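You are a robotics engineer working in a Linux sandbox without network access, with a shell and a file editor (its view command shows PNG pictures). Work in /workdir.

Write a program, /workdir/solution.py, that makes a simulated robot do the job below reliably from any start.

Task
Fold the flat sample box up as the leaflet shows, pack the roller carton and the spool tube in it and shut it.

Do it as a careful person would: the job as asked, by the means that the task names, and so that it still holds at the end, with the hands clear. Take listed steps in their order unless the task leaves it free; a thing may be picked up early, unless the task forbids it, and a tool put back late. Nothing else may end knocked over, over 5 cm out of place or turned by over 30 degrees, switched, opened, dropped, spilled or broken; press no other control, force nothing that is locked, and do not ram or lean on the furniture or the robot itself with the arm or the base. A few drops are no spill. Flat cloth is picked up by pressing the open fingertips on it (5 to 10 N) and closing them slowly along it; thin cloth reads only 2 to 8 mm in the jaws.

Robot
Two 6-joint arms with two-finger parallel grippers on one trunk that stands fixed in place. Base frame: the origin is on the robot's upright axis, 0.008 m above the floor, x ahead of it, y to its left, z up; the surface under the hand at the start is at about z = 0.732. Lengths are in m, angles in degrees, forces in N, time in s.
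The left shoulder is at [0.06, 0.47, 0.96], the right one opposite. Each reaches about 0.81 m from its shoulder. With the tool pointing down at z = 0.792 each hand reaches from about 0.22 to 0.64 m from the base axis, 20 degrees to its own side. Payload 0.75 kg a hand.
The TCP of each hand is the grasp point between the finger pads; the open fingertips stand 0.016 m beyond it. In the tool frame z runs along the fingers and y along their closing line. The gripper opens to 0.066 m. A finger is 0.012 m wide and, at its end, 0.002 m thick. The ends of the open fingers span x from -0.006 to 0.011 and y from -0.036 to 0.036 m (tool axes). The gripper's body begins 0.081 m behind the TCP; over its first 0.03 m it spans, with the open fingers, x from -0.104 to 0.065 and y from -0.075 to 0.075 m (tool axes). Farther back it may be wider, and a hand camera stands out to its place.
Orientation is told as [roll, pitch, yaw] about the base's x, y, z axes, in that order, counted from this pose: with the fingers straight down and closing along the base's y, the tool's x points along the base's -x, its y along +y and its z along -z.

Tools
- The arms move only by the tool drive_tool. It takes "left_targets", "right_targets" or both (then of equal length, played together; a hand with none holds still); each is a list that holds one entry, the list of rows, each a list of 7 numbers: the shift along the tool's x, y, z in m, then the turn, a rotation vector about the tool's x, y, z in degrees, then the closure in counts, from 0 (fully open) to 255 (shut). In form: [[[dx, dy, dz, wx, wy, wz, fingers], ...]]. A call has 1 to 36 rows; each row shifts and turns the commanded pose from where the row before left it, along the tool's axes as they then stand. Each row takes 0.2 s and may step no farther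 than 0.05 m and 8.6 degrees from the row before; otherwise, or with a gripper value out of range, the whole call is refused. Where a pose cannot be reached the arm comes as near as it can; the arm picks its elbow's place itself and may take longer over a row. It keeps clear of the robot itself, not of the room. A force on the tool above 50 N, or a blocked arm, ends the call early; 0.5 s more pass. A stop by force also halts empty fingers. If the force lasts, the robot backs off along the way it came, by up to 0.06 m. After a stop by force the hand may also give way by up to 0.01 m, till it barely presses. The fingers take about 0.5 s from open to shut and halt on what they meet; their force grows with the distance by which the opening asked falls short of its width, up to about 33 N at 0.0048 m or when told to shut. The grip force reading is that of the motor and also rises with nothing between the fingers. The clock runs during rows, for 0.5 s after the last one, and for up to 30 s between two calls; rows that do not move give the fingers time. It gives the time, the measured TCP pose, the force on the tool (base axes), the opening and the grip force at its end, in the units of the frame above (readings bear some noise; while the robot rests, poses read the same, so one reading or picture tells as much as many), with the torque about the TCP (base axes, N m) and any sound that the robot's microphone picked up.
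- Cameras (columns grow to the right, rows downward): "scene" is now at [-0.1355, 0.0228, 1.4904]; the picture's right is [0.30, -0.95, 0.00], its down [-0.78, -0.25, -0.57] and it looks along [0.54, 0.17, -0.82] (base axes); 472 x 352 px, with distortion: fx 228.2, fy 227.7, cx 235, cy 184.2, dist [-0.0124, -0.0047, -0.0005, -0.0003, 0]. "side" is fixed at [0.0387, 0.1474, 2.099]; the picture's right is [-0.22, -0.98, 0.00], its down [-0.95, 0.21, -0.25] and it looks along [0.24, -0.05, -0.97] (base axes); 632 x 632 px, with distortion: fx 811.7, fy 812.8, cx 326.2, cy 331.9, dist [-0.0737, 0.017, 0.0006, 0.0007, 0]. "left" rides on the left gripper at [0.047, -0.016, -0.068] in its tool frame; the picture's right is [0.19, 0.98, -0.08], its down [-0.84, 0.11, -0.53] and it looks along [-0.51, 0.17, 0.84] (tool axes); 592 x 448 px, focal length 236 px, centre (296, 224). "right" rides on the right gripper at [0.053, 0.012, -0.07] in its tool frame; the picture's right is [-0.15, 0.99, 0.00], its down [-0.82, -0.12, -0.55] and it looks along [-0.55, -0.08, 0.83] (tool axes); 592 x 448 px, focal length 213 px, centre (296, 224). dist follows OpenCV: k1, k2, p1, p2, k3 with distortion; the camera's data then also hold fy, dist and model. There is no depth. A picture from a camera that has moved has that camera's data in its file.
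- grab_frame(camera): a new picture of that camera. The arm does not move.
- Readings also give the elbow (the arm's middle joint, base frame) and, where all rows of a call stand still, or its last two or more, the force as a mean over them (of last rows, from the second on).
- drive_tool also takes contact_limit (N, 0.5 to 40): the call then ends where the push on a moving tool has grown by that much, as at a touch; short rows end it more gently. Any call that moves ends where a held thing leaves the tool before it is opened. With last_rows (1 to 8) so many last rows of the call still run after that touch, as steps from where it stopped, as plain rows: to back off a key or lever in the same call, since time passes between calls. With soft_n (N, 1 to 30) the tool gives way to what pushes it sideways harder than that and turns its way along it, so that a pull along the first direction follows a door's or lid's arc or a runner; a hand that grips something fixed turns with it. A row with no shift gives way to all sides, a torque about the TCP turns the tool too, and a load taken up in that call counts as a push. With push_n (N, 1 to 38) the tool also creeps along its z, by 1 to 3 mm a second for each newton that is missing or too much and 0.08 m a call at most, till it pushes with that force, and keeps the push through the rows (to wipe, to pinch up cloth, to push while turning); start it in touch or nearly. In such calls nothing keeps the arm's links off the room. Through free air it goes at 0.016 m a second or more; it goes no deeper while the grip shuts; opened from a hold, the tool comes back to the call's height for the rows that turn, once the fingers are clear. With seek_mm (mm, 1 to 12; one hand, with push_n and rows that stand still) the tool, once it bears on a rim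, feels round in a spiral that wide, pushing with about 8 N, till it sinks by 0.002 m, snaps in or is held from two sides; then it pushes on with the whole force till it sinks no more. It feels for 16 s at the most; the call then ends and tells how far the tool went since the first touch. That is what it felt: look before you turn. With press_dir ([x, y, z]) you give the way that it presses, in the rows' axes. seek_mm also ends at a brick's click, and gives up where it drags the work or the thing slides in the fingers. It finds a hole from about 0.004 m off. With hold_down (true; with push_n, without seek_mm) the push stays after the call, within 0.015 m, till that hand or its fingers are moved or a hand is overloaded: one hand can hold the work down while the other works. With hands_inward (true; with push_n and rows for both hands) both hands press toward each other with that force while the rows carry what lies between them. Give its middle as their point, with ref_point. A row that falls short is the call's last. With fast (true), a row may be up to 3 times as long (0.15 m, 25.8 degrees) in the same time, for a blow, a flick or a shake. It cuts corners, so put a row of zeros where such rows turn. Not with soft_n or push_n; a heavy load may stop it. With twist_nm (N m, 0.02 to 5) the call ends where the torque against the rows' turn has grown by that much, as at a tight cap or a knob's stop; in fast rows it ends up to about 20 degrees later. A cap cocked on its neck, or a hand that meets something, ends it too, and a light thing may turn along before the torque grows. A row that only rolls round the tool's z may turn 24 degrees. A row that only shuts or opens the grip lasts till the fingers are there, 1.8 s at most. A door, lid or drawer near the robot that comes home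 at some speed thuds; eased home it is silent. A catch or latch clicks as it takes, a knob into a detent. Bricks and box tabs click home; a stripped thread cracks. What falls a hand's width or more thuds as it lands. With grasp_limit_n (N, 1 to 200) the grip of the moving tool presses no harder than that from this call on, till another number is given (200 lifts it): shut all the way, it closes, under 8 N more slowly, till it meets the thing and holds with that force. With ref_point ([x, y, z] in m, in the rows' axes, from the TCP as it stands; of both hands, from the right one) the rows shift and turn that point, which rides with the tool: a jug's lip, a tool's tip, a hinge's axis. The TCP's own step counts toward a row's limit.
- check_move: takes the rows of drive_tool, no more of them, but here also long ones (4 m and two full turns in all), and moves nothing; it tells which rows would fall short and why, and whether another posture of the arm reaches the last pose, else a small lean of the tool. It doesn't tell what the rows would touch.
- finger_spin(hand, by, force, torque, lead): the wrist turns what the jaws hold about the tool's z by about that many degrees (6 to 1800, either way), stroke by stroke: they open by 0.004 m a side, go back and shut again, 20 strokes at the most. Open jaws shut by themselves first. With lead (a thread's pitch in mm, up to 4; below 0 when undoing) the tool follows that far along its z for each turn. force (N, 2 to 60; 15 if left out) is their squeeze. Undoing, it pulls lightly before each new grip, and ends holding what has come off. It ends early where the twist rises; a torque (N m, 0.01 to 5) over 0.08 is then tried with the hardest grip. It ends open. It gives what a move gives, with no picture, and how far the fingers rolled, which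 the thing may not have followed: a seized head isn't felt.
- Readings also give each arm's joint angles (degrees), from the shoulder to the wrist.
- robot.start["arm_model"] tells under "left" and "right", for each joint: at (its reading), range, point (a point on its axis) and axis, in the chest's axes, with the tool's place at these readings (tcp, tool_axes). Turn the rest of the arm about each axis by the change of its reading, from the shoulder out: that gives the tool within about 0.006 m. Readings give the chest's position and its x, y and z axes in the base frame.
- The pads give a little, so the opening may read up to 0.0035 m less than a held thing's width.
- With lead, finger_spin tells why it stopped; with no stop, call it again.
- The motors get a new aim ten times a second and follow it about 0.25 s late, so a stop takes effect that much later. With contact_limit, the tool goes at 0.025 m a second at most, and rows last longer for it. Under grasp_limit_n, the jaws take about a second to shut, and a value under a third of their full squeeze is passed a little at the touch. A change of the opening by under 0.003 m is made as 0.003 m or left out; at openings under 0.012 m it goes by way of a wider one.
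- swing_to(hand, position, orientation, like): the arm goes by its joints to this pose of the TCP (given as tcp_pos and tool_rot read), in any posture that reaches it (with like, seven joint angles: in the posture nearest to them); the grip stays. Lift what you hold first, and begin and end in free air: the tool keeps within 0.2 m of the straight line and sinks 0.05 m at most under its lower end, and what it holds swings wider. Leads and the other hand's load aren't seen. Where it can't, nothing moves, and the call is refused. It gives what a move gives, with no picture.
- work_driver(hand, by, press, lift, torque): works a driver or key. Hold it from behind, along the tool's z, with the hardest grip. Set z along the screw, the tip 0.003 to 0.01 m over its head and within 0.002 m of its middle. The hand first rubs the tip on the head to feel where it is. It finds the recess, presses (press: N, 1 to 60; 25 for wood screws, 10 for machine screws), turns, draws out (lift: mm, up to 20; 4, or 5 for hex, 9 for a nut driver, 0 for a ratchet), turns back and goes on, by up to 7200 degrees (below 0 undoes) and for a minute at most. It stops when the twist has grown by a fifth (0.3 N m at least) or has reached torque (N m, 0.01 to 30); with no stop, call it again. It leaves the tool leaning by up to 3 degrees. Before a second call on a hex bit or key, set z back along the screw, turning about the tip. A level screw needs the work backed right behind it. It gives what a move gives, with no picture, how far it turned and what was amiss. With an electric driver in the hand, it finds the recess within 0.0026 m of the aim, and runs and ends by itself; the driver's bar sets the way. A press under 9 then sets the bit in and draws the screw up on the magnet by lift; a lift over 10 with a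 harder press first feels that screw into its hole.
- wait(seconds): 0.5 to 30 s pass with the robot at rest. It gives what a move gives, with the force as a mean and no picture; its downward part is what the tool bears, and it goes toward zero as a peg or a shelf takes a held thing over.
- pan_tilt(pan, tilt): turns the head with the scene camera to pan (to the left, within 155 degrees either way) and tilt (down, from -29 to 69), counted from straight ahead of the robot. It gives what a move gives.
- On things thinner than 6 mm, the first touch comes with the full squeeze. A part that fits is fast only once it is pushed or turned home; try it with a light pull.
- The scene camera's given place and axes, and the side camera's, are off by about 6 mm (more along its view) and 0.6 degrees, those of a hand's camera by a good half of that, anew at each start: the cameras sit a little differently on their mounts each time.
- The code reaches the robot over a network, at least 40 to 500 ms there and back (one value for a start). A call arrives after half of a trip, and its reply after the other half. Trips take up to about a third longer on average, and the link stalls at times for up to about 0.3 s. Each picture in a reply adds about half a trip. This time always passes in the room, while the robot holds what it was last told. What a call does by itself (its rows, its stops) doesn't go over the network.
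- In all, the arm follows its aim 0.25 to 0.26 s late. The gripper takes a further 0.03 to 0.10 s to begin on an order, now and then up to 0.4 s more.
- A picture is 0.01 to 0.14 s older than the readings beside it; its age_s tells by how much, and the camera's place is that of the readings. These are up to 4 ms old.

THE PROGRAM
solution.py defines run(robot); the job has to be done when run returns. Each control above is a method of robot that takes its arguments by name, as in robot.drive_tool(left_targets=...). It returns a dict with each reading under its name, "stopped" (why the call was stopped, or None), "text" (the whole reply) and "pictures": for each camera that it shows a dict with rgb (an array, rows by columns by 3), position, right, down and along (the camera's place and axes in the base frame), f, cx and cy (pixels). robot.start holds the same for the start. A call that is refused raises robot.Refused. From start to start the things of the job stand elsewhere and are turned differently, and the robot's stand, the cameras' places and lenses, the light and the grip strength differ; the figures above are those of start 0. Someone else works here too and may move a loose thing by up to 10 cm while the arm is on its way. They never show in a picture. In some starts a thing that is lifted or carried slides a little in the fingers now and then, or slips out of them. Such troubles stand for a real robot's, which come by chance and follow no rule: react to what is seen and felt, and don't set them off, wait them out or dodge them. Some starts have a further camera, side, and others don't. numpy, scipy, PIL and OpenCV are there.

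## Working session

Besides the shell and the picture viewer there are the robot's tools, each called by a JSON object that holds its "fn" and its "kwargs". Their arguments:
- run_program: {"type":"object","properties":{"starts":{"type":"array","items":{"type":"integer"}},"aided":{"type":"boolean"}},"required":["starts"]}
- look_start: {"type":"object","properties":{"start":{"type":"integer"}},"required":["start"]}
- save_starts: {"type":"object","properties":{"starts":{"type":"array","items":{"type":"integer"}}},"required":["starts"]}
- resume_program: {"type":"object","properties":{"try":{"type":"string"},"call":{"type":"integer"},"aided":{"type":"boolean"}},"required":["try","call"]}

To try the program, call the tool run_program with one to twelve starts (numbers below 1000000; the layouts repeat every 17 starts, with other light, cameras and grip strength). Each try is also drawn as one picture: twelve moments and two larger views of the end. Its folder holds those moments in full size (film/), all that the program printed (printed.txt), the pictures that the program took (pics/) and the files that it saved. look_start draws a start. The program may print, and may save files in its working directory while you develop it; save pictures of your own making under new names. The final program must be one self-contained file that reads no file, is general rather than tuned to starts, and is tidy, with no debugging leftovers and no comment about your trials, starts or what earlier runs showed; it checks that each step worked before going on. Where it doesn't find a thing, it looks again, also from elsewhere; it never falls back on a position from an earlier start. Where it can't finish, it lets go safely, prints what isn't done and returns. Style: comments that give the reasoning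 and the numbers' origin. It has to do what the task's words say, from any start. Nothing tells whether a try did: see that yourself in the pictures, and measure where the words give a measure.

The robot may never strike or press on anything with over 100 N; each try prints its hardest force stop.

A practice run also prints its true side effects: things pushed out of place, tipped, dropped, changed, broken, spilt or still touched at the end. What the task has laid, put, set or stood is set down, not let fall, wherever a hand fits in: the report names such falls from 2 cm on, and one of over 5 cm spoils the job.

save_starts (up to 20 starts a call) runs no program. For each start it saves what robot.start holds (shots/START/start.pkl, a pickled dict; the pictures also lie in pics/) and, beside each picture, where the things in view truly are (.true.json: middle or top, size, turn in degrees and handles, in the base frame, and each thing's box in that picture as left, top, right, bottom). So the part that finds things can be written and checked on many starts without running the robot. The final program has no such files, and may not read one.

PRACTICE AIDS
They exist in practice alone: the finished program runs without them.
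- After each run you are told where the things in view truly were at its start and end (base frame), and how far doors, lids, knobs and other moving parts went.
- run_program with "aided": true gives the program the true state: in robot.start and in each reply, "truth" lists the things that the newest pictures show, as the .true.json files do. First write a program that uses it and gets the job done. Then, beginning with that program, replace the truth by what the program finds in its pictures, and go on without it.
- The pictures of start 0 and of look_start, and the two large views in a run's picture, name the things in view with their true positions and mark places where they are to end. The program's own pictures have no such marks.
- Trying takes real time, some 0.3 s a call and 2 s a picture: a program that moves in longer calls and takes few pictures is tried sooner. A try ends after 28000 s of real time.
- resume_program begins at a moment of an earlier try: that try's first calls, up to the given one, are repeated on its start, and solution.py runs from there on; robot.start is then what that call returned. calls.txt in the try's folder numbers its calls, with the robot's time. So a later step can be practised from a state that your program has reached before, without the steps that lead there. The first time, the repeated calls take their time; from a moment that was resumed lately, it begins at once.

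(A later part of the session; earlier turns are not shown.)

{"fn": "run_program", "kwargs": {"starts": [606137,1004,1005,1010,1011,1012,1009,1006,1007], "aided": true}}

```text
start 606137: the program ran to its end; ended at 1389 s after 535 calls; force stops 0; side effects: none; picture: runs/086_start606137/film.png
truly, at the start (base frame, m): flat sample box middle [0.258, -0.182, 0.736], turned 142.0 degrees; roller carton middle [0.405, 0.094, 0.744], turned -62.0 degrees; flat sample box inside top [0.257, -0.184, 0.737], turned 142.0 degrees; spool tube middle [0.468, -0.046, 0.745], turned -165.0 degrees; leaflet middle [0.506, -0.477, 0.867], turned -134.0 degrees; flat sample box inner wall middle [0.352, -0.062, 0.736], turned to 0.0 degrees (shut 90.0, open 0.0); flat sample box wall top middle [0.336, -0.084, 0.736], turned to -0.0 degrees (shut 90.0, open 0.0); flat sample box left back ear middle [0.284, -0.327, 0.736], turned to 0.0 degrees (shut 90.0, open 0.0); flat sample box front wall middle [0.319, -0.105, 0.736], turned to -0.0 degrees (shut 90.0, open 0.0); flat sample box right front ear middle [0.233, -0.035, 0.736], turned to -0.0 degrees (shut 90.0, open 0.0); flat sample box left side middle [0.345, -0.251, 0.736], turned to 0.0 degrees (shut 90.0, open 0.0); flat sample box left lid wing middle [0.217, -0.397, 0.736], turned to 0.0 degrees (shut 90.0, open 0.0); flat sample box left front ear middle [0.407, -0.172, 0.736], turned to -0.0 degrees (shut 90.0, open 0.0); flat sample box back wall middle [0.197, -0.26, 0.736], turned to -0.0 degrees (shut 90.0, open 0.0); flat sample box right side middle [0.171, -0.114, 0.736], turned to 0.0 degrees (shut 90.0, open 0.0); flat sample box lid middle [0.14, -0.333, 0.736], turned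 to 0.0 degrees (shut 90.0, open 0.0)
truly, at the end (base frame, m): flat sample box middle [0.359, 0.022, 0.736], turned 162.0 degrees; roller carton middle [0.351, -0.007, 0.747], turned -17.0 degrees; flat sample box inside top [0.358, 0.02, 0.737], turned 162.0 degrees; spool tube middle [0.37, 0.046, 0.748], turned 162.0 degrees; flat sample box back wall middle [0.336, -0.049, 0.76], turned to 89.6 degrees (shut 90.0, open 0.0); flat sample box left back ear middle [0.394, -0.064, 0.76], turned to 89.6 degrees (shut 90.0, open 0.0); leaflet middle [0.506, -0.477, 0.867], turned -134.0 degrees; flat sample box lid middle [0.357, 0.017, 0.782], turned to 91.4 degrees (shut 90.0, open 0.0); flat sample box right front ear middle [0.326, 0.107, 0.76], turned to 89.6 degrees (shut 90.0, open 0.0); flat sample box right side middle [0.276, 0.049, 0.76], turned to 89.3 degrees (shut 90.0, open 0.0); flat sample box wall top middle [0.381, 0.09, 0.784], turned to 89.6 degrees (shut 90.0, open 0.0); flat sample box left lid wing middle [0.437, -0.006, 0.764], turned to 87.8 degrees (shut 90.0, open 0.0); flat sample box left side middle [0.441, -0.005, 0.76], turned to 89.7 degrees (shut 90.0, open 0.0); flat sample box front wall middle [0.382, 0.093, 0.76], turned to 89.4 degrees (shut 90.0, open 0.0)
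truly, parts that move: flat sample box inner wall turns from 90 (shut) to 0 (open) degrees: 0 at the start, 0 to 112.9 on the way, 89.5 at the end; flat sample box wall top turns from 90 (shut) to 0 (open) degrees: -0 at the start, -0.1 to 97.7 on the way, 89.6 at the end; flat sample box left back ear turns from 90 (shut) to 0 (open) degrees: 0 at the start, 0 to 144.9 on the way, 89.6 at the end; flat sample box front wall turns from 90 (shut) to 0 (open) degrees: -0 at the start, -0.8 to 90.8 on the way, 89.4 at the end; flat sample box right front ear turns from 90 (shut) to 0 (open) degrees: -0 at the start, -0 to 144.5 on the way, 89.6 at the end; flat sample box left side turns from 90 (shut) to 0 (open) degrees: 0 at the start, 0 to 130.6 on the way, 89.7 at the end; flat sample box left lid wing turns from 90 (shut) to 0 (open) degrees: 0 at the start, -0.6 to 124.5 on the way, 87.8 at the end; flat sample box left front ear turns from 90 (shut) to 0 (open) degrees: -0 at the start, -0.5 to 144 on the way, 89.6 at the end
DONE

start 1004: the program ran to its end; ended at 1234 s after 479 calls; force stops 0; side effects: none; picture: runs/086_start1004/film.png
truly, at the start (base frame, m): flat sample box middle [0.312, -0.116, 0.746], turned 158.0 degrees; roller carton middle [0.377, 0.145, 0.754], turned 40.0 degrees; flat sample box inside top [0.311, -0.117, 0.747], turned 158.0 degrees; spool tube middle [0.547, 0.207, 0.755], turned 34.0 degrees; flat sample box front wall middle [0.348, -0.024, 0.746], turned to -0.0 degrees (shut 90.0, open 0.0); flat sample box wall top middle [0.358, 0.001, 0.746], turned to -0.0 degrees (shut 90.0, open 0.0); flat sample box left side middle [0.415, -0.156, 0.746], turned to 0.0 degrees (shut 90.0,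 open 0.0); flat sample box left front ear middle [0.452, -0.063, 0.746], turned to -0.0 degrees (shut 90.0, open 0.0); flat sample box inner wall middle [0.368, 0.026, 0.746], turned to 0.0 degrees (shut 90.0, open 0.0); flat sample box right side middle [0.209, -0.075, 0.746], turned to 0.0 degrees (shut 90.0, open 0.0); flat sample box back wall middle [0.276, -0.207, 0.746], turned to -0.0 degrees (shut 90.0, open 0.0); flat sample box right front ear middle [0.246, 0.018, 0.746], turned to -0.0 degrees (shut 90.0, open 0.0); flat sample box left back ear middle [0.379, -0.247, 0.746], turned to 0.0 degrees (shut 90.0, open 0.0); flat sample box right back ear middle [0.173, -0.166, 0.746], turned to 0.0 degrees (shut 90.0, open 0.0); flat sample box lid middle [0.242, -0.293, 0.746], turned to 0.0 degrees (shut 90.0, open 0.0); flat sample box left lid wing middle [0.334, -0.333, 0.746], turned to 0.0 degrees (shut 90.0, open 0.0)
truly, at the end (base frame, m): flat sample box middle [0.362, 0.023, 0.746], turned 164.0 degrees; roller carton middle [0.351, -0.008, 0.757], turned 164.0 degrees; flat sample box inside top [0.362, 0.022, 0.747], turned 164.0 degrees; spool tube middle [0.365, 0.048, 0.758], turned 165.0 degrees; flat sample box right back ear middle [0.286, -0.029, 0.77], turned to 89.5 degrees (shut 90.0, open 0.0); flat sample box back wall middle [0.342, -0.049, 0.77], turned to 89.0 degrees (shut 90.0, open 0.0); flat sample box left back ear middle [0.4, -0.061, 0.77], turned to 89.5 degrees (shut 90.0, open 0.0); flat sample box lid middle [0.361, 0.018, 0.791], turned to 93.8 degrees (shut 90.0, open 0.0); flat sample box right front ear middle [0.326, 0.107, 0.77], turned to 89.6 degrees (shut 90.0, open 0.0); flat sample box right side middle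 [0.279, 0.047, 0.77], turned to 89.6 degrees (shut 90.0, open 0.0); flat sample box wall top middle [0.382, 0.092, 0.794], turned to 91.0 degrees (shut 90.0, open 0.0); flat sample box front wall middle [0.383, 0.095, 0.77], turned to 89.4 degrees (shut 90.0, open 0.0); flat sample box left lid wing middle [0.441, -0.003, 0.772], turned to 87.8 degrees (shut 90.0, open 0.0); flat sample box inner wall middle [0.381, 0.088, 0.77], turned to 88.2 degrees (shut 90.0, open 0.0); flat sample box left side middle [0.446, 0.0, 0.77], turned to 89.7 degrees (shut 90.0, open 0.0); flat sample box lid flap middle [0.38, 0.084, 0.768], turned to 86.2 degrees (shut 90.0, open 0.0)
truly, parts that move: flat sample box front wall turns from 90 (shut) to 0 (open) degrees: -0 at the start, -1.3 to 91 on the way, 89.4 at the end; flat sample box wall top turns from 90 (shut) to 0 (open) degrees: -0 at the start, -0.1 to 97.8 on the way, 91 at the end; flat sample box left side turns from 90 (shut) to 0 (open) degrees: 0 at the start, 0 to 130.1 on the way, 89.7 at the end; flat sample box left front ear turns from 90 (shut) to 0 (open) degrees: -0 at the start, -0 to 144 on the way, 89.6 at the end; flat sample box inner wall turns from 90 (shut) to 0 (open) degrees: 0 at the start, 0 to 111.1 on the way, 88.2 at the end; flat sample box right side turns from 90 (shut) to 0 (open) degrees: 0 at the start, 0 to 129.2 on the way, 89.6 at the end; flat sample box back wall turns from 90 (shut) to 0 (open) degrees: -0 at the start, -2.6 to 90.5 on the way, 89 at the end; flat sample box right front ear turns from 90 (shut) to 0 (open) degrees: -0 at the start, -0 to 143.7 on the way, 89.6 at the end
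DONE

start 1005: the program ran to its end; ended at 1604 s after 547 calls; force stops 0; side effects: none; picture: runs/086_start1005/film.png
truly, at the start (base frame, m): flat sample box middle [0.258, -0.182, 0.736], turned 142.0 degrees; roller carton middle [0.405, 0.094, 0.744], turned -62.0 degrees; flat sample box inside top [0.257, -0.184, 0.737], turned 142.0 degrees; spool tube middle [0.468, -0.046, 0.745], turned -165.0 degrees; flat sample box left side middle [0.345, -0.251, 0.736], turned to 0.0 degrees (shut 90.0, open 0.0); flat sample box inner wall middle [0.352, -0.062, 0.736], turned to 0.0 degrees (shut 90.0, open 0.0); flat sample box left front ear middle [0.407, -0.172, 0.736], turned to -0.0 degrees (shut 90.0, open 0.0); flat sample box left back ear middle [0.284, -0.327, 0.736], turned to 0.0 degrees (shut 90.0, open 0.0); flat sample box wall top middle [0.336, -0.084, 0.736], turned to -0.0 degrees (shut 90.0, open 0.0); flat sample box right front ear middle [0.233, -0.035, 0.736], turned to -0.0 degrees (shut 90.0, open 0.0); flat sample box front wall middle [0.319, -0.105, 0.736], turned to -0.0 degrees (shut 90.0, open 0.0); flat sample box back wall middle [0.197, -0.26, 0.736], turned to -0.0 degrees (shut 90.0, open 0.0); leaflet middle [0.506, -0.478, 0.867], turned -134.0 degrees; flat sample box left lid wing middle [0.217, -0.397, 0.736], turned to 0.0 degrees (shut 90.0, open 0.0); flat sample box right side middle [0.171, -0.114, 0.736], turned to 0.0 degrees (shut 90.0, open 0.0); flat sample box lid middle [0.14, -0.333, 0.736], turned to 0.0 degrees (shut 90.0, open 0.0)
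truly, at the end (base frame, m): flat sample box middle [0.368, 0.011, 0.736], turned 165.0 degrees; roller carton middle [0.36, -0.022, 0.747], turned -15.0 degrees; flat sample box inside top [0.367, 0.01, 0.737], turned 165.0 degrees; spool tube middle [0.373, 0.035, 0.748], turned 165.0 degrees; flat sample box back wall middle [0.348, -0.06, 0.76], turned to 90.3 degrees (shut 90.0, open 0.0); flat sample box left back ear middle [0.407, -0.073, 0.76], turned to 89.8 degrees (shut 90.0, open 0.0); leaflet middle [0.506, -0.478, 0.867], turned -134.0 degrees; flat sample box lid middle [0.366, 0.007, 0.782], turned to 90.8 degrees (shut 90.0, open 0.0); flat sample box right side middle [0.284, 0.034, 0.76], turned to 90.2 degrees (shut 90.0, open 0.0); flat sample box right front ear middle [0.331, 0.095, 0.76], turned to 89.6 degrees (shut 90.0, open 0.0); flat sample box left lid wing middle [0.447, -0.012, 0.764], turned to 87.8 degrees (shut 90.0, open 0.0); flat sample box left side middle [0.451, -0.011, 0.76], turned to 89.6 degrees (shut 90.0, open 0.0); flat sample box wall top middle [0.386, 0.08, 0.784], turned to 90.6 degrees (shut 90.0, open 0.0)
truly, parts that move: flat sample box left side turns from 90 (shut) to 0 (open) degrees: 0 at the start, 0 to 128.5 on the way, 89.6 at the end; flat sample box inner wall turns from 90 (shut) to 0 (open) degrees: 0 at the start, 0 to 112 on the way, 88.6 at the end; flat sample box left front ear turns from 90 (shut) to 0 (open) degrees: -0 at the start, -0 to 144.5 on the way, 89.6 at the end; flat sample box left back ear turns from 90 (shut) to 0 (open) degrees: 0 at the start, -0.7 to 145.8 on the way, 89.8 at the end; flat sample box wall top turns from 90 (shut) to 0 (open) degrees: -0 at the start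, -0.1 to 97.6 on the way, 90.6 at the end; flat sample box right front ear turns from 90 (shut) to 0 (open) degrees: -0 at the start, -0 to 145 on the way, 89.6 at the end; flat sample box front wall turns from 90 (shut) to 0 (open) degrees: -0 at the start, -0.2 to 91.5 on the way, 89.4 at the end; flat sample box back wall turns from 90 (shut) to 0 (open) degrees: -0 at the start, -1.5 to 90.6 on the way, 90.3 at the end
DONE

start 1010: the program ran to its end; ended at 1283 s after 491 calls; force stops 0; side effects: none; picture: runs/086_start1010/film.png
truly, at the start (base frame, m): flat sample box middle [0.479, -0.097, 0.737], turned 176.0 degrees; roller carton middle [0.63, 0.241, 0.746], turned -93.0 degrees; flat sample box inside top [0.478, -0.099, 0.739], turned 176.0 degrees; spool tube middle [0.461, 0.215, 0.747], turned -34.0 degrees; flat sample box right side middle [0.368, -0.09, 0.737], turned to 0.0 degrees (shut 90.0, open 0.0); flat sample box right back ear middle [0.362, -0.187, 0.737], turned to 0.0 degrees (shut 90.0, open 0.0); flat sample box right front ear middle [0.375, 0.01, 0.737], turned to -0.0 degrees (shut 90.0, open 0.0); flat sample box inner wall middle [0.489, 0.055, 0.737], turned to 0.0 degrees (shut 90.0, open 0.0); flat sample box right lid wing middle [0.365, -0.284, 0.737], turned to 0.0 degrees (shut 90.0, open 0.0); flat sample box back wall middle [0.472, -0.195, 0.737], turned to -0.0 degrees (shut 90.0, open 0.0); flat sample box wall top middle [0.487, 0.028, 0.737], turned to -0.0 degrees (shut 90.0, open 0.0); flat sample box front wall middle [0.485, 0.001, 0.737], turned to -0.0 degrees (shut 90.0, open 0.0); flat sample box lid middle [0.465, -0.288, 0.737], turned to 0.0 degrees (shut 90.0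, open 0.0); flat sample box left side middle [0.589, -0.105, 0.737], turned to 0.0 degrees (shut 90.0, open 0.0); flat sample box left back ear middle [0.582, -0.202, 0.737], turned to 0.0 degrees (shut 90.0, open 0.0); flat sample box lid flap middle [0.459, -0.376, 0.737], turned to 0.0 degrees (shut 90.0, open 0.0)
truly, at the end (base frame, m): flat sample box middle [0.357, 0.001, 0.737], turned 163.0 degrees; roller carton middle [0.348, -0.033, 0.749], turned 163.0 degrees; flat sample box inside top [0.357, 0.0, 0.739], turned 163.0 degrees; spool tube middle [0.366, 0.024, 0.75], turned -16.0 degrees; flat sample box right back ear middle [0.28, -0.05, 0.761], turned to 89.6 degrees (shut 90.0, open 0.0); flat sample box back wall middle [0.336, -0.07, 0.761], turned to 89.9 degrees (shut 90.0, open 0.0); flat sample box left back ear middle [0.395, -0.084, 0.761], turned to 89.6 degrees (shut 90.0, open 0.0); flat sample box lid middle [0.356, -0.004, 0.785], turned to 90.5 degrees (shut 90.0, open 0.0); flat sample box right lid wing middle [0.278, 0.023, 0.766], turned to 87.7 degrees (shut 90.0, open 0.0); flat sample box right side middle [0.274, 0.026, 0.761], turned to 89.5 degrees (shut 90.0, open 0.0); flat sample box left lid wing middle [0.436, -0.024, 0.766], turned to 87.7 degrees (shut 90.0, open 0.0); flat sample box left side middle [0.441, -0.024, 0.761], turned to 89.2 degrees (shut 90.0, open 0.0); flat sample box right front ear middle [0.323, 0.086, 0.761], turned to 89.6 degrees (shut 90.0, open 0.0)
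truly, parts that move: flat sample box right side turns from 90 (shut) to 0 (open) degrees: 0 at the start, 0 to 128.1 on the way, 89.5 at the end; flat sample box right back ear turns from 90 (shut) to 0 (open) degrees: 0 at the start, 0 to 144.6 on the way, 89.6 at the end; flat sample box right front ear turns from 90 (shut) to 0 (open) degrees: -0 at the start, -0 to 145.3 on the way, 89.6 at the end; flat sample box inner wall turns from 90 (shut) to 0 (open) degrees: 0 at the start, 0 to 111 on the way, 89.6 at the end; flat sample box right lid wing turns from 90 (shut) to 0 (open) degrees: 0 at the start, -0.1 to 123.2 on the way, 87.7 at the end; flat sample box back wall turns from 90 (shut) to 0 (open) degrees: -0 at the start, -1.4 to 90.5 on the way, 89.9 at the end; flat sample box wall top turns from 90 (shut) to 0 (open) degrees: -0 at the start, -0.1 to 97.6 on the way, 89.7 at the end; flat sample box front wall turns from 90 (shut) to 0 (open) degrees: -0 at the start, -1.1 to 91.3 on the way, 89.4 at the end
DONE

start 1011: the program ran to its end; ended at 1219 s after 489 calls; force stops 0; side effects: none; picture: runs/086_start1011/film.png
truly, at the start (base frame, m): flat sample box middle [0.4, -0.109, 0.75], turned -169.0 degrees; roller carton middle [0.566, 0.138, 0.759], turned 32.0 degrees; flat sample box inside top [0.4, -0.111, 0.752], turned -169.0 degrees; spool tube middle [0.325, 0.176, 0.76], turned 152.0 degrees; flat sample box right side middle [0.292, -0.131, 0.75], turned to 0.0 degrees (shut 90.0, open 0.0); flat sample box right back ear middle [0.311, -0.227, 0.75], turned to 0.0 degrees (shut 90.0, open 0.0); flat sample box back wall middle [0.419, -0.206, 0.75], turned to -0.0 degrees (shut 90.0, open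 0.0); flat sample box right front ear middle [0.272, -0.033, 0.75], turned to -0.0 degrees (shut 90.0, open 0.0); flat sample box inner wall middle [0.371, 0.04, 0.75], turned to 0.0 degrees (shut 90.0, open 0.0); flat sample box front wall middle [0.381, -0.013, 0.75], turned to -0.0 degrees (shut 90.0, open 0.0); flat sample box right lid wing middle [0.339, -0.319, 0.75], turned to 0.0 degrees (shut 90.0, open 0.0); flat sample box wall top middle [0.376, 0.014, 0.75], turned to -0.0 degrees (shut 90.0, open 0.0); flat sample box lid middle [0.437, -0.297, 0.75], turned to 0.0 degrees (shut 90.0, open 0.0); flat sample box left side middle [0.509, -0.088, 0.75], turned to 0.0 degrees (shut 90.0, open 0.0); flat sample box left back ear middle [0.527, -0.184, 0.75], turned to 0.0 degrees (shut 90.0, open 0.0); flat sample box left front ear middle [0.489, 0.01, 0.75], turned to -0.0 degrees (shut 90.0, open 0.0)
truly, at the end (base frame, m): flat sample box middle [0.358, 0.01, 0.75], turned 163.0 degrees; roller carton middle [0.347, -0.022, 0.762], turned -16.0 degrees; flat sample box inside top [0.357, 0.008, 0.752], turned 163.0 degrees; flat sample box right back ear middle [0.28, -0.041, 0.775], turned to 89.8 degrees (shut 90.0, open 0.0); flat sample box back wall middle [0.336, -0.062, 0.775], turned to 87.9 degrees (shut 90.0, open 0.0); flat sample box left back ear middle [0.394, -0.075, 0.774], turned to 89.5 degrees (shut 90.0, open 0.0); flat sample box lid middle [0.356, 0.003, 0.795], turned to 94.7 degrees (shut 90.0, open 0.0); flat sample box right side middle [0.275, 0.034, 0.775], turned to 89.6 degrees (shut 90.0, open 0.0); flat sample box right front ear middle [0.323, 0.094, 0.775], turned to 89.6 degrees (shut 90.0, open 0.0); flat sample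 box left lid wing middle [0.436, -0.018, 0.777], turned to 87.8 degrees (shut 90.0, open 0.0); flat sample box left side middle [0.441, -0.015, 0.775], turned to 90.0 degrees (shut 90.0, open 0.0); flat sample box wall top middle [0.378, 0.078, 0.798], turned to 90.7 degrees (shut 90.0, open 0.0); flat sample box front wall middle [0.379, 0.081, 0.775], turned to 89.4 degrees (shut 90.0, open 0.0)
truly, parts that move: flat sample box right side turns from 90 (shut) to 0 (open) degrees: 0 at the start, 0 to 121.2 on the way, 89.6 at the end; flat sample box right back ear turns from 90 (shut) to 0 (open) degrees: 0 at the start, 0 to 144.2 on the way, 89.8 at the end; flat sample box back wall turns from 90 (shut) to 0 (open) degrees: -0 at the start, -1.2 to 90.6 on the way, 87.9 at the end; flat sample box right front ear turns from 90 (shut) to 0 (open) degrees: -0 at the start, -0 to 144.6 on the way, 89.6 at the end; flat sample box inner wall turns from 90 (shut) to 0 (open) degrees: 0 at the start, 0 to 112.3 on the way, 88.4 at the end; flat sample box front wall turns from 90 (shut) to 0 (open) degrees: -0 at the start, -1 to 91.4 on the way, 89.4 at the end; flat sample box right lid wing turns from 90 (shut) to 0 (open) degrees: 0 at the start, 0 to 124.4 on the way, 87.8 at the end; flat sample box wall top turns from 90 (shut) to 0 (open) degrees: -0 at the start, -0.1 to 97.3 on the way, 90.7 at the end
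DONE

start 1012: the program ran to its end; ended at 1218 s after 464 calls; force stops 0; side effects: none; picture: runs/086_start1012/film.png
truly, at the start (base frame, m): flat sample box middle [0.461, -0.133, 0.743], turned 167.0 degrees; roller carton middle [0.554, 0.09, 0.752], turned -32.0 degrees; flat sample box inside top [0.46, -0.134, 0.745], turned 167.0 degrees; spool tube middle [0.265, -0.004, 0.753], turned 107.0 degrees; flat sample box right back ear middle [0.332, -0.204, 0.743], turned to 0.0 degrees (shut 90.0, open 0.0); flat sample box back wall middle [0.439, -0.229, 0.743], turned to -0.0 degrees (shut 90.0, open 0.0); flat sample box right side middle [0.353, -0.108, 0.743], turned to 0.0 degrees (shut 90.0, open 0.0); flat sample box right lid wing middle [0.32, -0.3, 0.743], turned to 0.0 degrees (shut 90.0, open 0.0); flat sample box lid middle [0.419, -0.319, 0.743], turned to 0.0 degrees (shut 90.0, open 0.0); flat sample box right front ear middle [0.375, -0.011, 0.743], turned to -0.0 degrees (shut 90.0, open 0.0); flat sample box left back ear middle [0.547, -0.252, 0.743], turned to 0.0 degrees (shut 90.0, open 0.0); flat sample box front wall middle [0.482, -0.037, 0.743], turned to -0.0 degrees (shut 90.0, open 0.0); flat sample box left side middle [0.569, -0.157, 0.743], turned to 0.0 degrees (shut 90.0, open 0.0); flat sample box left lid wing middle [0.516, -0.344, 0.743], turned to 0.0 degrees (shut 90.0, open 0.0); flat sample box lid flap middle [0.399, -0.406, 0.743], turned to 0.0 degrees (shut 90.0, open 0.0); flat sample box wall top middle [0.488, -0.01, 0.743], turned to -0.0 degrees (shut 90.0, open 0.0)
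truly, at the end (base frame, m): flat sample box middle [0.368, 0.016, 0.743], turned 163.0 degrees; roller carton middle [0.357, -0.018, 0.755], turned -17.0 degrees; flat sample box inside top [0.368, 0.014, 0.745], turned 163.0 degrees; spool tube middle [0.374, 0.037, 0.756], turned -17.0 degrees; flat sample box right back ear middle [0.291, -0.035, 0.767], turned to 89.4 degrees (shut 90.0, open 0.0); flat sample box back wall middle [0.346, -0.056, 0.767], turned to 87.4 degrees (shut 90.0, open 0.0); flat sample box left back ear middle [0.405, -0.07, 0.767], turned to 89.4 degrees (shut 90.0, open 0.0); flat sample box lid middle [0.366, 0.009, 0.79], turned to 93.9 degrees (shut 90.0, open 0.0); flat sample box right lid wing middle [0.288, 0.036, 0.771], turned to 87.8 degrees (shut 90.0, open 0.0); flat sample box right side middle [0.286, 0.041, 0.767], turned to 89.6 degrees (shut 90.0, open 0.0); flat sample box right front ear middle [0.334, 0.1, 0.768], turned to 89.6 degrees (shut 90.0, open 0.0); flat sample box left lid wing middle [0.446, -0.013, 0.771], turned to 87.8 degrees (shut 90.0, open 0.0); flat sample box wall top middle [0.389, 0.084, 0.791], turned to 90.6 degrees (shut 90.0, open 0.0); flat sample box left side middle [0.451, -0.01, 0.767], turned to 89.7 degrees (shut 90.0, open 0.0)
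truly, parts that move: flat sample box right back ear turns from 90 (shut) to 0 (open) degrees: 0 at the start, 0 to 144.8 on the way, 89.4 at the end; flat sample box back wall turns from 90 (shut) to 0 (open) degrees: -0 at the start, -1.3 to 90.5 on the way, 87.4 at the end; flat sample box right side turns from 90 (shut) to 0 (open) degrees: 0 at the start, 0 to 129.3 on the way, 89.6 at the end; flat sample box right lid wing turns from 90 (shut) to 0 (open) degrees: 0 at the start, 0 to 124.4 on the way, 87.8 at the end; flat sample box lid turns from 90 (shut) to 0 (open) degrees: 0 at the start, -0.2 to 93.9 on the way, 93.9 at the end; flat sample box right front ear turns from 90 (shut) to 0 (open) degrees: -0 at the start, -0 to 144.6 on the way, 89.6 at the end; flat sample box left back ear turns from 90 (shut) to 0 (open) degrees: 0 at the start, 0 to 145 on the way, 89.4 at the end; flat sample box front wall turns from 90 (shut) to 0 (open) degrees: -0 at the start, -1.1 to 91.4 on the way, 89.4 at the end
DONE

start 1009: the program ran to its end; ended at 1448 s after 526 calls; force stops 0; side effects: none; picture: runs/086_start1009/film.png
truly, at the start (base frame, m): flat sample box middle [0.322, -0.118, 0.741], turned 164.0 degrees; roller carton middle [0.449, 0.192, 0.749], turned -133.0 degrees; flat sample box inside top [0.322, -0.119, 0.742], turned 164.0 degrees; spool tube middle [0.319, 0.207, 0.75], turned 37.0 degrees; flat sample box inner wall middle [0.365, 0.029, 0.741], turned to 0.0 degrees (shut 90.0, open 0.0); flat sample box wall top middle [0.358, 0.003, 0.741], turned to -0.0 degrees (shut 90.0, open 0.0); flat sample box front wall middle [0.35, -0.023, 0.741], turned to -0.0 degrees (shut 90.0, open 0.0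); flat sample box right front ear middle [0.244, 0.009, 0.741], turned to -0.0 degrees (shut 90.0, open 0.0); flat sample box left front ear middle [0.456, -0.053, 0.741], turned to -0.0 degrees (shut 90.0, open 0.0); flat sample box right side middle [0.216, -0.087, 0.741], turned to 0.0 degrees (shut 90.0, open 0.0); flat sample box back wall middle [0.294, -0.212, 0.741], turned to -0.0 degrees (shut 90.0, open 0.0); flat sample box right back ear middle [0.189, -0.18, 0.741], turned to 0.0 degrees (shut 90.0, open 0.0); flat sample box left side middle [0.428, -0.149, 0.741], turned to 0.0 degrees (shut 90.0, open 0.0); flat sample box left back ear middle [0.401, -0.243, 0.741], turned to 0.0 degrees (shut 90.0, open 0.0); flat sample box lid middle [0.268, -0.301, 0.741], turned to 0.0 degrees (shut 90.0, open 0.0); flat sample box right lid wing middle [0.171, -0.276, 0.741], turned to 0.0 degrees (shut 90.0, open 0.0)
truly, at the end (base frame, m): flat sample box middle [0.363, 0.008, 0.741], turned 164.0 degrees; roller carton middle [0.354, -0.025, 0.752], turned 164.0 degrees; flat sample box inside top [0.362, 0.006, 0.742], turned 164.0 degrees; spool tube middle [0.37, 0.03, 0.753], turned 165.0 degrees; flat sample box right back ear middle [0.286, -0.044, 0.765], turned to 89.8 degrees (shut 90.0, open 0.0); flat sample box back wall middle [0.342, -0.063, 0.765], turned to 90.3 degrees (shut 90.0, open 0.0); flat sample box left back ear middle [0.4, -0.077, 0.765], turned to 89.8 degrees (shut 90.0, open 0.0); flat sample box lid middle [0.361, 0.003, 0.788], turned to 90.0 degrees (shut 90.0, open 0.0); flat sample box right lid wing middle [0.283, 0.029, 0.77], turned to 87.7 degrees (shut 90.0, open 0.0); flat sample box right side middle [0.279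, 0.032, 0.765], turned to 89.3 degrees (shut 90.0, open 0.0); flat sample box right front ear middle [0.327, 0.092, 0.765], turned to 89.6 degrees (shut 90.0, open 0.0); flat sample box left lid wing middle [0.442, -0.017, 0.77], turned to 87.7 degrees (shut 90.0, open 0.0); flat sample box left side middle [0.446, -0.016, 0.765], turned to 89.2 degrees (shut 90.0, open 0.0); flat sample box wall top middle [0.382, 0.076, 0.789], turned to 90.3 degrees (shut 90.0, open 0.0)
truly, parts that move: flat sample box inner wall turns from 90 (shut) to 0 (open) degrees: 0 at the start, 0 to 110.5 on the way, 88.9 at the end; flat sample box wall top turns from 90 (shut) to 0 (open) degrees: -0 at the start, -0.1 to 97.4 on the way, 90.3 at the end; flat sample box front wall turns from 90 (shut) to 0 (open) degrees: -0 at the start, -3.1 to 91.3 on the way, 89.4 at the end; flat sample box right front ear turns from 90 (shut) to 0 (open) degrees: -0 at the start, -0 to 144.2 on the way, 89.6 at the end; flat sample box left front ear turns from 90 (shut) to 0 (open) degrees: -0 at the start, -0 to 145.1 on the way, 89.6 at the end; flat sample box right side turns from 90 (shut) to 0 (open) degrees: 0 at the start, 0 to 121.9 on the way, 89.3 at the end; flat sample box back wall turns from 90 (shut) to 0 (open) degrees: -0 at the start, -1.3 to 90.5 on the way, 90.3 at the end; flat sample box right back ear turns from 90 (shut) to 0 (open) degrees: 0 at the start, 0 to 144 on the way, 89.8 at the end
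DONE

start 1006: the program ran to its end; ended at 1363 s after 492 calls; force stops 0; side effects: none; picture: runs/086_start1006/film.png
truly, at the start (base frame, m): flat sample box middle [0.3, -0.12, 0.751], turned -163.0 degrees; roller carton middle [0.47, 0.259, 0.76], turned -135.0 degrees; flat sample box inside top [0.301, -0.121, 0.753], turned -163.0 degrees; spool tube middle [0.257, 0.238, 0.761], turned 149.0 degrees; flat sample box left side middle [0.406, -0.088, 0.751], turned to 0.0 degrees (shut 90.0, open 0.0); flat sample box left front ear middle [0.378, 0.008, 0.751], turned to -0.0 degrees (shut 90.0, open 0.0); flat sample box front wall middle [0.272, -0.025, 0.751], turned to -0.0 degrees (shut 90.0, open 0.0); flat sample box wall top middle [0.264, 0.001, 0.751], turned to -0.0 degrees (shut 90.0, open 0.0); flat sample box inner wall middle [0.257, 0.027, 0.751], turned to 0.0 degrees (shut 90.0, open 0.0); flat sample box left back ear middle [0.434, -0.182, 0.751], turned to 0.0 degrees (shut 90.0, open 0.0); flat sample box back wall middle [0.328, -0.214, 0.751], turned to -0.0 degrees (shut 90.0, open 0.0); flat sample box right side middle [0.194, -0.151, 0.751], turned to 0.0 degrees (shut 90.0, open 0.0); flat sample box right back ear middle [0.222, -0.245, 0.751], turned to 0.0 degrees (shut 90.0, open 0.0); flat sample box left lid wing middle [0.451, -0.277, 0.751], turned to 0.0 degrees (shut 90.0, open 0.0); flat sample box lid middle [0.354, -0.303, 0.751], turned to 0.0 degrees (shut 90.0, open 0.0); leaflet middle [0.667, -0.14, 0.882], turned -80.0 degrees
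truly, at the end (base frame, m): flat sample box middle [0.361, 0.01, 0.751], turned 161.0 degrees; roller carton middle [0.35, -0.022, 0.763], turned -19.0 degrees; flat sample box inside top [0.36, 0.008, 0.753], turned 161.0 degrees; spool tube middle [0.369, 0.032, 0.764], turned 161.0 degrees; flat sample box right back ear middle [0.281, -0.039, 0.775], turned to 89.4 degrees (shut 90.0, open 0.0); flat sample box back wall middle [0.337, -0.062, 0.775], turned to 87.4 degrees (shut 90.0, open 0.0); flat sample box left back ear middle [0.395, -0.077, 0.775], turned to 89.4 degrees (shut 90.0, open 0.0); flat sample box lid middle [0.358, 0.003, 0.798], turned to 93.2 degrees (shut 90.0, open 0.0); flat sample box right lid wing middle [0.281, 0.032, 0.78], turned to 87.7 degrees (shut 90.0, open 0.0); flat sample box right side middle [0.278, 0.037, 0.775], turned to 89.4 degrees (shut 90.0, open 0.0); flat sample box left lid wing middle [0.438, -0.021, 0.78], turned to 87.8 degrees (shut 90.0, open 0.0); flat sample box left side middle [0.443, -0.018, 0.775], turned to 89.6 degrees (shut 90.0, open 0.0); flat sample box wall top middle [0.383, 0.077, 0.799], turned to 90.6 degrees (shut 90.0, open 0.0); flat sample box front wall middle [0.384, 0.08, 0.775], turned to 89.4 degrees (shut 90.0, open 0.0)
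truly, parts that move: flat sample box left side turns from 90 (shut) to 0 (open) degrees: 0 at the start, 0 to 122.1 on the way, 89.6 at the end; flat sample box left front ear turns from 90 (shut) to 0 (open) degrees: -0 at the start, -0 to 145.5 on the way, 89.6 at the end; flat sample box front wall turns from 90 (shut) to 0 (open) degrees: -0 at the start, -0.8 to 91.5 on the way, 89.4 at the end; flat sample box wall top turns from 90 (shut) to 0 (open) degrees: -0 at the start, -0.1 to 97.9 on the way, 90.6 at the end; flat sample box inner wall turns from 90 (shut) to 0 (open) degrees: 0 at the start, 0 to 114 on the way, 88.6 at the end; flat sample box left back ear turns from 90 (shut) to 0 (open) degrees: 0 at the start, 0 to 144.8 on the way, 89.4 at the end; flat sample box back wall turns from 90 (shut) to 0 (open) degrees: -0 at the start, -2 to 90.6 on the way, 87.4 at the end; flat sample box right side turns from 90 (shut) to 0 (open) degrees: 0 at the start, 0 to 125.1 on the way, 89.4 at the end
DONE

start 1007: the program ran to its end; ended at 1377 s after 501 calls; force stops 0; side effects: none; picture: runs/086_start1007/film.png
truly, at the start (base frame, m): flat sample box middle [0.46, -0.128, 0.734], turned 157.0 degrees; roller carton middle [0.532, 0.201, 0.743], turned -63.0 degrees; flat sample box inside top [0.459, -0.129, 0.736], turned 157.0 degrees; spool tube middle [0.36, 0.198, 0.744], turned -43.0 degrees; flat sample box right side middle [0.359, -0.084, 0.734], turned to 0.0 degrees (shut 90.0, open 0.0); flat sample box right back ear middle [0.32, -0.174, 0.734], turned to 0.0 degrees (shut 90.0, open 0.0); flat sample box back wall middle [0.421, -0.218, 0.734], turned to -0.0 degrees (shut 90.0, open 0.0);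 flat sample box right front ear middle [0.399, 0.008, 0.734], turned to -0.0 degrees (shut 90.0, open 0.0); flat sample box right lid wing middle [0.291, -0.266, 0.734], turned to 0.0 degrees (shut 90.0, open 0.0); flat sample box front wall middle [0.499, -0.038, 0.734], turned to -0.0 degrees (shut 90.0, open 0.0); flat sample box lid middle [0.384, -0.303, 0.734], turned to 0.0 degrees (shut 90.0, open 0.0); flat sample box wall top middle [0.51, -0.013, 0.734], turned to -0.0 degrees (shut 90.0, open 0.0); flat sample box inner wall middle [0.521, 0.012, 0.734], turned to 0.0 degrees (shut 90.0, open 0.0); flat sample box left side middle [0.562, -0.172, 0.734], turned to 0.0 degrees (shut 90.0, open 0.0); flat sample box left back ear middle [0.523, -0.262, 0.734], turned to 0.0 degrees (shut 90.0, open 0.0); flat sample box lid flap middle [0.349, -0.384, 0.734], turned to 0.0 degrees (shut 90.0, open 0.0)
truly, at the end (base frame, m): flat sample box middle [0.365, 0.015, 0.734], turned 164.0 degrees; roller carton middle [0.356, -0.019, 0.746], turned -15.0 degrees; spool tube middle [0.37, 0.036, 0.747], turned -15.0 degrees; flat sample box right back ear middle [0.288, -0.037, 0.759], turned to 89.5 degrees (shut 90.0, open 0.0); flat sample box back wall middle [0.344, -0.057, 0.759], turned to 87.5 degrees (shut 90.0, open 0.0); flat sample box left back ear middle [0.403, -0.069, 0.759], turned to 89.4 degrees (shut 90.0, open 0.0); flat sample box lid middle [0.363, 0.008, 0.779], turned to 95.1 degrees (shut 90.0, open 0.0); flat sample box right lid wing middle [0.284, 0.032, 0.761], turned to 87.8 degrees (shut 90.0, open 0.0); flat sample box right side middle [0.281, 0.038, 0.759], turned to 89.7 degrees (shut 90.0, open 0.0); flat sample box wall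 top middle [0.384, 0.083, 0.782], turned to 90.9 degrees (shut 90.0, open 0.0); flat sample box left lid wing middle [0.443, -0.012, 0.761], turned to 87.8 degrees (shut 90.0, open 0.0); flat sample box left side middle [0.448, -0.008, 0.759], turned to 89.7 degrees (shut 90.0, open 0.0)
truly, parts that move: flat sample box right side turns from 90 (shut) to 0 (open) degrees: 0 at the start, 0 to 129 on the way, 89.7 at the end; flat sample box right back ear turns from 90 (shut) to 0 (open) degrees: 0 at the start, 0 to 144.6 on the way, 89.5 at the end; flat sample box back wall turns from 90 (shut) to 0 (open) degrees: -0 at the start, -1.3 to 90.5 on the way, 87.5 at the end; flat sample box right front ear turns from 90 (shut) to 0 (open) degrees: -0 at the start, -0 to 144.5 on the way, 89.6 at the end; flat sample box right lid wing turns from 90 (shut) to 0 (open) degrees: 0 at the start, 0 to 124.5 on the way, 87.8 at the end; flat sample box front wall turns from 90 (shut) to 0 (open) degrees: -0 at the start, -0.9 to 91.3 on the way, 89.4 at the end; flat sample box lid turns from 90 (shut) to 0 (open) degrees: 0 at the start, -0.9 to 95.1 on the way, 95.1 at the end; flat sample box wall top turns from 90 (shut) to 0 (open) degrees: -0 at the start, -0.1 to 98 on the way, 90.9 at the end
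DONE
```

```bash
cd /workdir && cat src/*.py > solution.py && cp solution.py final_087.py && cp -r src src_087 && python3 -m py_compile solution.py && awk 'length>120' solution.py | wc -l; diff final_083.py solution.py | wc -l
for d in runs/086_*; do echo "== $d"; grep -h "MISHAP\|^DONE\|OTHER\|item.*False" $d/out.txt | cut -c1-130; done
python3 - <<'Q'
import pickle
log=pickle.load(open('/workdir/runs/086_start1011/log.pkl','rb'))
last=None
for e in log:
    t={x['name']:x for x in e[3].get('truth',[])}
    if 'spool tube' in t and 'flat sample box' in t: last=(e[0],t['spool tube']['centre'],t['flat sample box']['centre'],t.get('flat sample box lid',{}).get('now'))
print(len(log),last)
Q
```

```text
0
15
== runs/086_start1004
DONE 0 back=89 lid=94 flap=86 wing+=88 wing-=88 top=91 inner=88
== runs/086_start1005
  OTHER spool tube 1.004185504199893 [2.2 -15.1]
  item 485 spool left False [2.8 -14.7] 0 roll 0(0) 0.00
DONE 0 back=90 lid=91 flap=89 wing+=88 wing-=88 top=91 inner=89
== runs/086_start1006
DONE 0 back=87 lid=93 flap=86 wing+=88 wing-=88 top=91 inner=89
== runs/086_start1007
DONE 0 back=88 lid=95 flap=85 wing+=88 wing-=88 top=91 inner=88
== runs/086_start1009
  OTHER spool tube 0.9285858018216627 [12.9 -2.6]
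DONE 0 back=90 lid=90 flap=90 wing+=88 wing-=88 top=90 inner=89
== runs/086_start1010
DONE 0 back=90 lid=90 flap=90 wing+=88 wing-=88 top=90 inner=90
== runs/086_start1011
DONE 0 back=88 lid=95 flap=85 wing+=88 wing-=88 top=91 inner=88
== runs/086_start1012
DONE 0 back=87 lid=94 flap=86 wing+=88 wing-=88 top=91 inner=89
== runs/086_start606137
  OTHER spool tube 1.0115685196599946 [3.3 -12.4]
DONE 0 back=90 lid=91 flap=89 wing+=88 wing-=88 top=90 inner=90
489 (457, [0.365, 0.031, 0.763], [0.358, 0.007, 0.75], 63.5)
```

```bash
cd /workdir && cmp solution.py final_087.py && echo clean && grep -c "truth\|pickle\|open(" solution.py; for n in 731002 510005 340012 680013 850014 170015 935016 255000 425003 595007 765010 85011; do ls -d runs/*_start$n shots/$n 2>/dev/null; done
```

```text
clean
0
```

{"fn": "run_program", "kwargs": {"starts": [731002,510005,340012,680013,850014,170015,935016,255000,425003,595007,765010,85011], "aided": false}}

```text
start 731002: the program ran to its end; ended at 1550 s after 545 calls; force stops 0; side effects: none; picture: runs/087_start731002/film.png
truly, at the start (base frame, m): flat sample box middle [0.258, -0.182, 0.736], turned 142.0 degrees; roller carton middle [0.405, 0.094, 0.744], turned -62.0 degrees; flat sample box inside top [0.257, -0.184, 0.737], turned 142.0 degrees; spool tube middle [0.468, -0.046, 0.745], turned -165.0 degrees; flat sample box left back ear middle [0.284, -0.327, 0.736], turned to 0.0 degrees (shut 90.0, open 0.0); flat sample box left side middle [0.345, -0.251, 0.736], turned to 0.0 degrees (shut 90.0, open 0.0); flat sample box left lid wing middle [0.217, -0.397, 0.736], turned to 0.0 degrees (shut 90.0, open 0.0); flat sample box back wall middle [0.197, -0.26, 0.736], turned to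 -0.0 degrees (shut 90.0, open 0.0); leaflet middle [0.506, -0.477, 0.867], turned -134.0 degrees; flat sample box left front ear middle [0.407, -0.172, 0.736], turned to -0.0 degrees (shut 90.0, open 0.0); flat sample box lid middle [0.14, -0.333, 0.736], turned to 0.0 degrees (shut 90.0, open 0.0); flat sample box front wall middle [0.319, -0.105, 0.736], turned to -0.0 degrees (shut 90.0, open 0.0); flat sample box wall top middle [0.336, -0.084, 0.736], turned to -0.0 degrees (shut 90.0, open 0.0); flat sample box right side middle [0.171, -0.114, 0.736], turned to 0.0 degrees (shut 90.0, open 0.0); flat sample box inner wall middle [0.352, -0.062, 0.736], turned to 0.0 degrees (shut 90.0, open 0.0); flat sample box right front ear middle [0.233, -0.035, 0.736], turned to -0.0 degrees (shut 90.0, open 0.0)
truly, at the end (base frame, m): flat sample box middle [0.358, 0.022, 0.736], turned 164.0 degrees; roller carton middle [0.35, -0.011, 0.747], turned 164.0 degrees; flat sample box inside top [0.358, 0.021, 0.737], turned 164.0 degrees; spool tube middle [0.364, 0.043, 0.748], turned -16.0 degrees; flat sample box back wall middle [0.338, -0.049, 0.76], turned to 90.0 degrees (shut 90.0, open 0.0); flat sample box left back ear middle [0.396, -0.062, 0.76], turned to 89.6 degrees (shut 90.0, open 0.0); leaflet middle [0.506, -0.477, 0.867], turned -134.0 degrees; flat sample box lid middle [0.357, 0.017, 0.781], turned to 92.4 degrees (shut 90.0, open 0.0); flat sample box right side middle [0.275, 0.046, 0.76], turned to 89.4 degrees (shut 90.0, open 0.0); flat sample box right front ear middle [0.322, 0.106, 0.76], turned to 89.6 degrees (shut 90.0, open 0.0); flat sample box wall top middle [0.378, 0.091, 0.784], turned to 89.7 degrees (shut 90.0, open 0.0);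 flat sample box left lid wing middle [0.437, -0.003, 0.762], turned to 87.8 degrees (shut 90.0, open 0.0); flat sample box left side middle [0.442, -0.001, 0.76], turned to 89.6 degrees (shut 90.0, open 0.0); flat sample box front wall middle [0.379, 0.094, 0.76], turned to 89.4 degrees (shut 90.0, open 0.0)
truly, parts that move: flat sample box left back ear turns from 90 (shut) to 0 (open) degrees: 0 at the start, -1 to 144.3 on the way, 89.6 at the end; flat sample box left side turns from 90 (shut) to 0 (open) degrees: 0 at the start, 0 to 130.4 on the way, 89.6 at the end; flat sample box left lid wing turns from 90 (shut) to 0 (open) degrees: 0 at the start, -0.1 to 124.8 on the way, 87.8 at the end; flat sample box back wall turns from 90 (shut) to 0 (open) degrees: -0 at the start, -1.3 to 90.6 on the way, 90 at the end; flat sample box left front ear turns from 90 (shut) to 0 (open) degrees: -0 at the start, -0 to 144.1 on the way, 89.6 at the end; flat sample box lid turns from 90 (shut) to 0 (open) degrees: 0 at the start, -0.7 to 92.4 on the way, 92.4 at the end; flat sample box front wall turns from 90 (shut) to 0 (open) degrees: -0 at the start, -0.3 to 91.1 on the way, 89.4 at the end; flat sample box wall top turns from 90 (shut) to 0 (open) degrees: -0 at the start, -0.1 to 97.8 on the way, 89.7 at the end
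The box is folded, packed and shut.

start 510005: the program ran to its end; ended at 1316 s after 491 calls; force stops 0; side effects: none; picture: runs/087_start510005/film.png
truly, at the start (base frame, m): flat sample box middle [0.332, -0.153, 0.734], turned 119.0 degrees; roller carton middle [0.582, 0.022, 0.743], turned 58.0 degrees; flat sample box inside top [0.331, -0.154, 0.736], turned 119.0 degrees; spool tube middle [0.365, 0.123, 0.744], turned -128.0 degrees; leaflet middle [0.507, -0.358, 0.866], turned -133.0 degrees; flat sample box left side middle [0.385, -0.25, 0.734], turned to 0.0 degrees (shut 90.0, open 0.0); flat sample box left front ear middle [0.473, -0.202, 0.734], turned to -0.0 degrees (shut 90.0, open 0.0); flat sample box front wall middle [0.418, -0.105, 0.734], turned to -0.0 degrees (shut 90.0, open 0.0); flat sample box left back ear middle [0.3, -0.297, 0.734], turned to 0.0 degrees (shut 90.0, open 0.0); flat sample box back wall middle [0.246, -0.2, 0.734], turned to -0.0 degrees (shut 90.0, open 0.0); flat sample box wall top middle [0.442, -0.092, 0.734], turned to -0.0 degrees (shut 90.0, open 0.0); flat sample box inner wall middle [0.466, -0.079, 0.734], turned to 0.0 degrees (shut 90.0, open 0.0); flat sample box right side middle [0.279, -0.056, 0.734], turned to 0.0 degrees (shut 90.0, open 0.0); flat sample box right front ear middle [0.366, -0.008, 0.734], turned to -0.0 degrees (shut 90.0, open 0.0); flat sample box right back ear middle [0.193, -0.103, 0.734], turned to 0.0 degrees (shut 90.0, open 0.0); flat sample box left lid wing middle [0.21, -0.334, 0.734], turned to 0.0 degrees (shut 90.0, open 0.0)
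truly, at the end (base frame, m): flat sample box middle [0.359, 0.031, 0.734], turned 163.0 degrees; roller carton middle [0.346, 0.0, 0.746], turned -17.0 degrees; flat sample box inside top [0.358, 0.03, 0.736], turned 163.0 degrees; spool tube middle [0.363, 0.056, 0.747], turned 163.0 degrees; leaflet middle [0.51, -0.361, 0.866], turned -134.0 degrees; flat sample box right back ear middle [0.282, -0.02, 0.758], turned to 89.4 degrees (shut 90.0, open 0.0); flat sample box back wall middle [0.337, -0.041, 0.759], turned to 87.6 degrees (shut 90.0, open 0.0); flat sample box left back ear middle [0.396, -0.054, 0.759], turned to 89.4 degrees (shut 90.0, open 0.0); flat sample box lid middle [0.357, 0.025, 0.782], turned to 92.9 degrees (shut 90.0, open 0.0); flat sample box right front ear middle [0.324, 0.116, 0.758], turned to 89.6 degrees (shut 90.0, open 0.0); flat sample box right lid wing middle [0.278, 0.051, 0.764], turned to 87.8 degrees (shut 90.0, open 0.0); flat sample box right side middle [0.276, 0.056, 0.759], turned to 90.0 degrees (shut 90.0, open 0.0); flat sample box wall top middle [0.379, 0.099, 0.782], turned to 90.9 degrees (shut 90.0, open 0.0); flat sample box front wall middle [0.38, 0.103, 0.759], turned to 89.4 degrees (shut 90.0, open 0.0); flat sample box left lid wing middle [0.437, 0.004, 0.764], turned to 87.8 degrees (shut 90.0, open 0.0)
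truly, parts that move: flat sample box left side turns from 90 (shut) to 0 (open) degrees: 0 at the start, 0 to 128.4 on the way, 89.7 at the end; flat sample box left front ear turns from 90 (shut) to 0 (open) degrees: -0 at the start, -0.1 to 144.2 on the way, 89.6 at the end; flat sample box front wall turns from 90 (shut) to 0 (open) degrees: -0 at the start, -0 to 91.3 on the way, 89.4 at the end; flat sample box left back ear turns from 90 (shut) to 0 (open) degrees: 0 at the start, -1.1 to 144.9 on the way, 89.4 at the end; flat sample box back wall turns from 90 (shut) to 0 (open) degrees: -0 at the start, -1.4 to 90.6 on the way, 87.6 at the end; flat sample box wall top turns from 90 (shut) to 0 (open) degrees: -0 at the start, -0.1 to 98.1 on the way, 90.9 at the end; flat sample box inner wall turns from 90 (shut) to 0 (open) degrees: 0 at the start, 0 to 112.1 on the way, 88.3 at the end; flat sample box right side turns from 90 (shut) to 0 (open) degrees: 0 at the start, 0 to 130 on the way, 90 at the end
The box is folded, packed and shut.

start 340012: the program ran to its end; ended at 1539 s after 513 calls; force stops 1, the hardest at 50 N; side effects: none; picture: runs/087_start340012/film.png
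truly, at the start (base frame, m): flat sample box middle [0.304, -0.056, 0.746], turned -166.0 degrees; roller carton middle [0.398, 0.208, 0.754], turned -25.0 degrees; flat sample box inside top [0.304, -0.058, 0.747], turned -166.0 degrees; spool tube middle [0.542, 0.172, 0.755], turned 75.0 degrees; flat sample box back wall middle [0.327, -0.151, 0.746], turned to -0.0 degrees (shut 90.0, open 0.0); flat sample box left side middle [0.412, -0.03, 0.746], turned to 0.0 degrees (shut 90.0, open 0.0); flat sample box left back ear middle [0.435, -0.125, 0.746], turned to 0.0 degrees (shut 90.0, open 0.0); flat sample box right side middle [0.197, -0.082, 0.746], turned to 0.0 degrees (shut 90.0, open 0.0); flat sample box right back ear middle [0.22, -0.177, 0.746], turned to 0.0 degrees (shut 90.0, open 0.0); flat sample box lid middle [0.35, -0.242, 0.746], turned to 0.0 degrees (shut 90.0, open 0.0); flat sample box front wall middle [0.281, 0.039, 0.746], turned to -0.0 degrees (shut 90.0, open 0.0); flat sample box left lid wing middle [0.448, -0.221, 0.746], turned to 0.0 degrees (shut 90.0, open 0.0); flat sample box wall top middle [0.274, 0.066, 0.746], turned to -0.0 degrees (shut 90.0, open 0.0); flat sample box left front ear middle [0.388, 0.067, 0.746], turned to -0.0 degrees (shut 90.0, open 0.0); flat sample box right lid wing middle [0.253, -0.269, 0.746], turned to 0.0 degrees (shut 90.0, open 0.0); flat sample box right front ear middle [0.173, 0.015, 0.746], turned to -0.0 degrees (shut 90.0, open 0.0)
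truly, at the end (base frame, m): flat sample box middle [0.359, 0.012, 0.746], turned 164.0 degrees; roller carton middle [0.347, -0.019, 0.757], turned -16.0 degrees; flat sample box inside top [0.359, 0.01, 0.747], turned 164.0 degrees; spool tube middle [0.368, 0.034, 0.758], turned -16.0 degrees; flat sample box right back ear middle [0.282, -0.04, 0.77], turned to 89.6 degrees (shut 90.0, open 0.0); flat sample box back wall middle [0.339, -0.06, 0.77], turned to 89.9 degrees (shut 90.0, open 0.0); flat sample box left back ear middle [0.397, -0.073, 0.77], turned to 89.6 degrees (shut 90.0, open 0.0); flat sample box lid middle [0.358, 0.007, 0.793], turned to 91.1 degrees (shut 90.0, open 0.0); flat sample box right lid wing middle [0.279, 0.032, 0.774], turned to 87.7 degrees (shut 90.0, open 0.0); flat sample box right side middle [0.276, 0.036, 0.77], turned to 89.2 degrees (shut 90.0, open 0.0); flat sample box right front ear middle [0.324, 0.096, 0.77], turned to 89.6 degrees (shut 90.0, open 0.0); flat sample box left lid wing middle [0.438, -0.014, 0.774], turned to 87.7 degrees (shut 90.0, open 0.0); flat sample box wall top middle [0.379, 0.08, 0.794], turned to 89.6 degrees (shut 90.0, open 0.0); flat sample box left side middle [0.443, -0.013, 0.77], turned to 89.2 degrees (shut 90.0, open 0.0); flat sample box front wall middle [0.38, 0.083, 0.77], turned to 89.4 degrees (shut 90.0, open 0.0)
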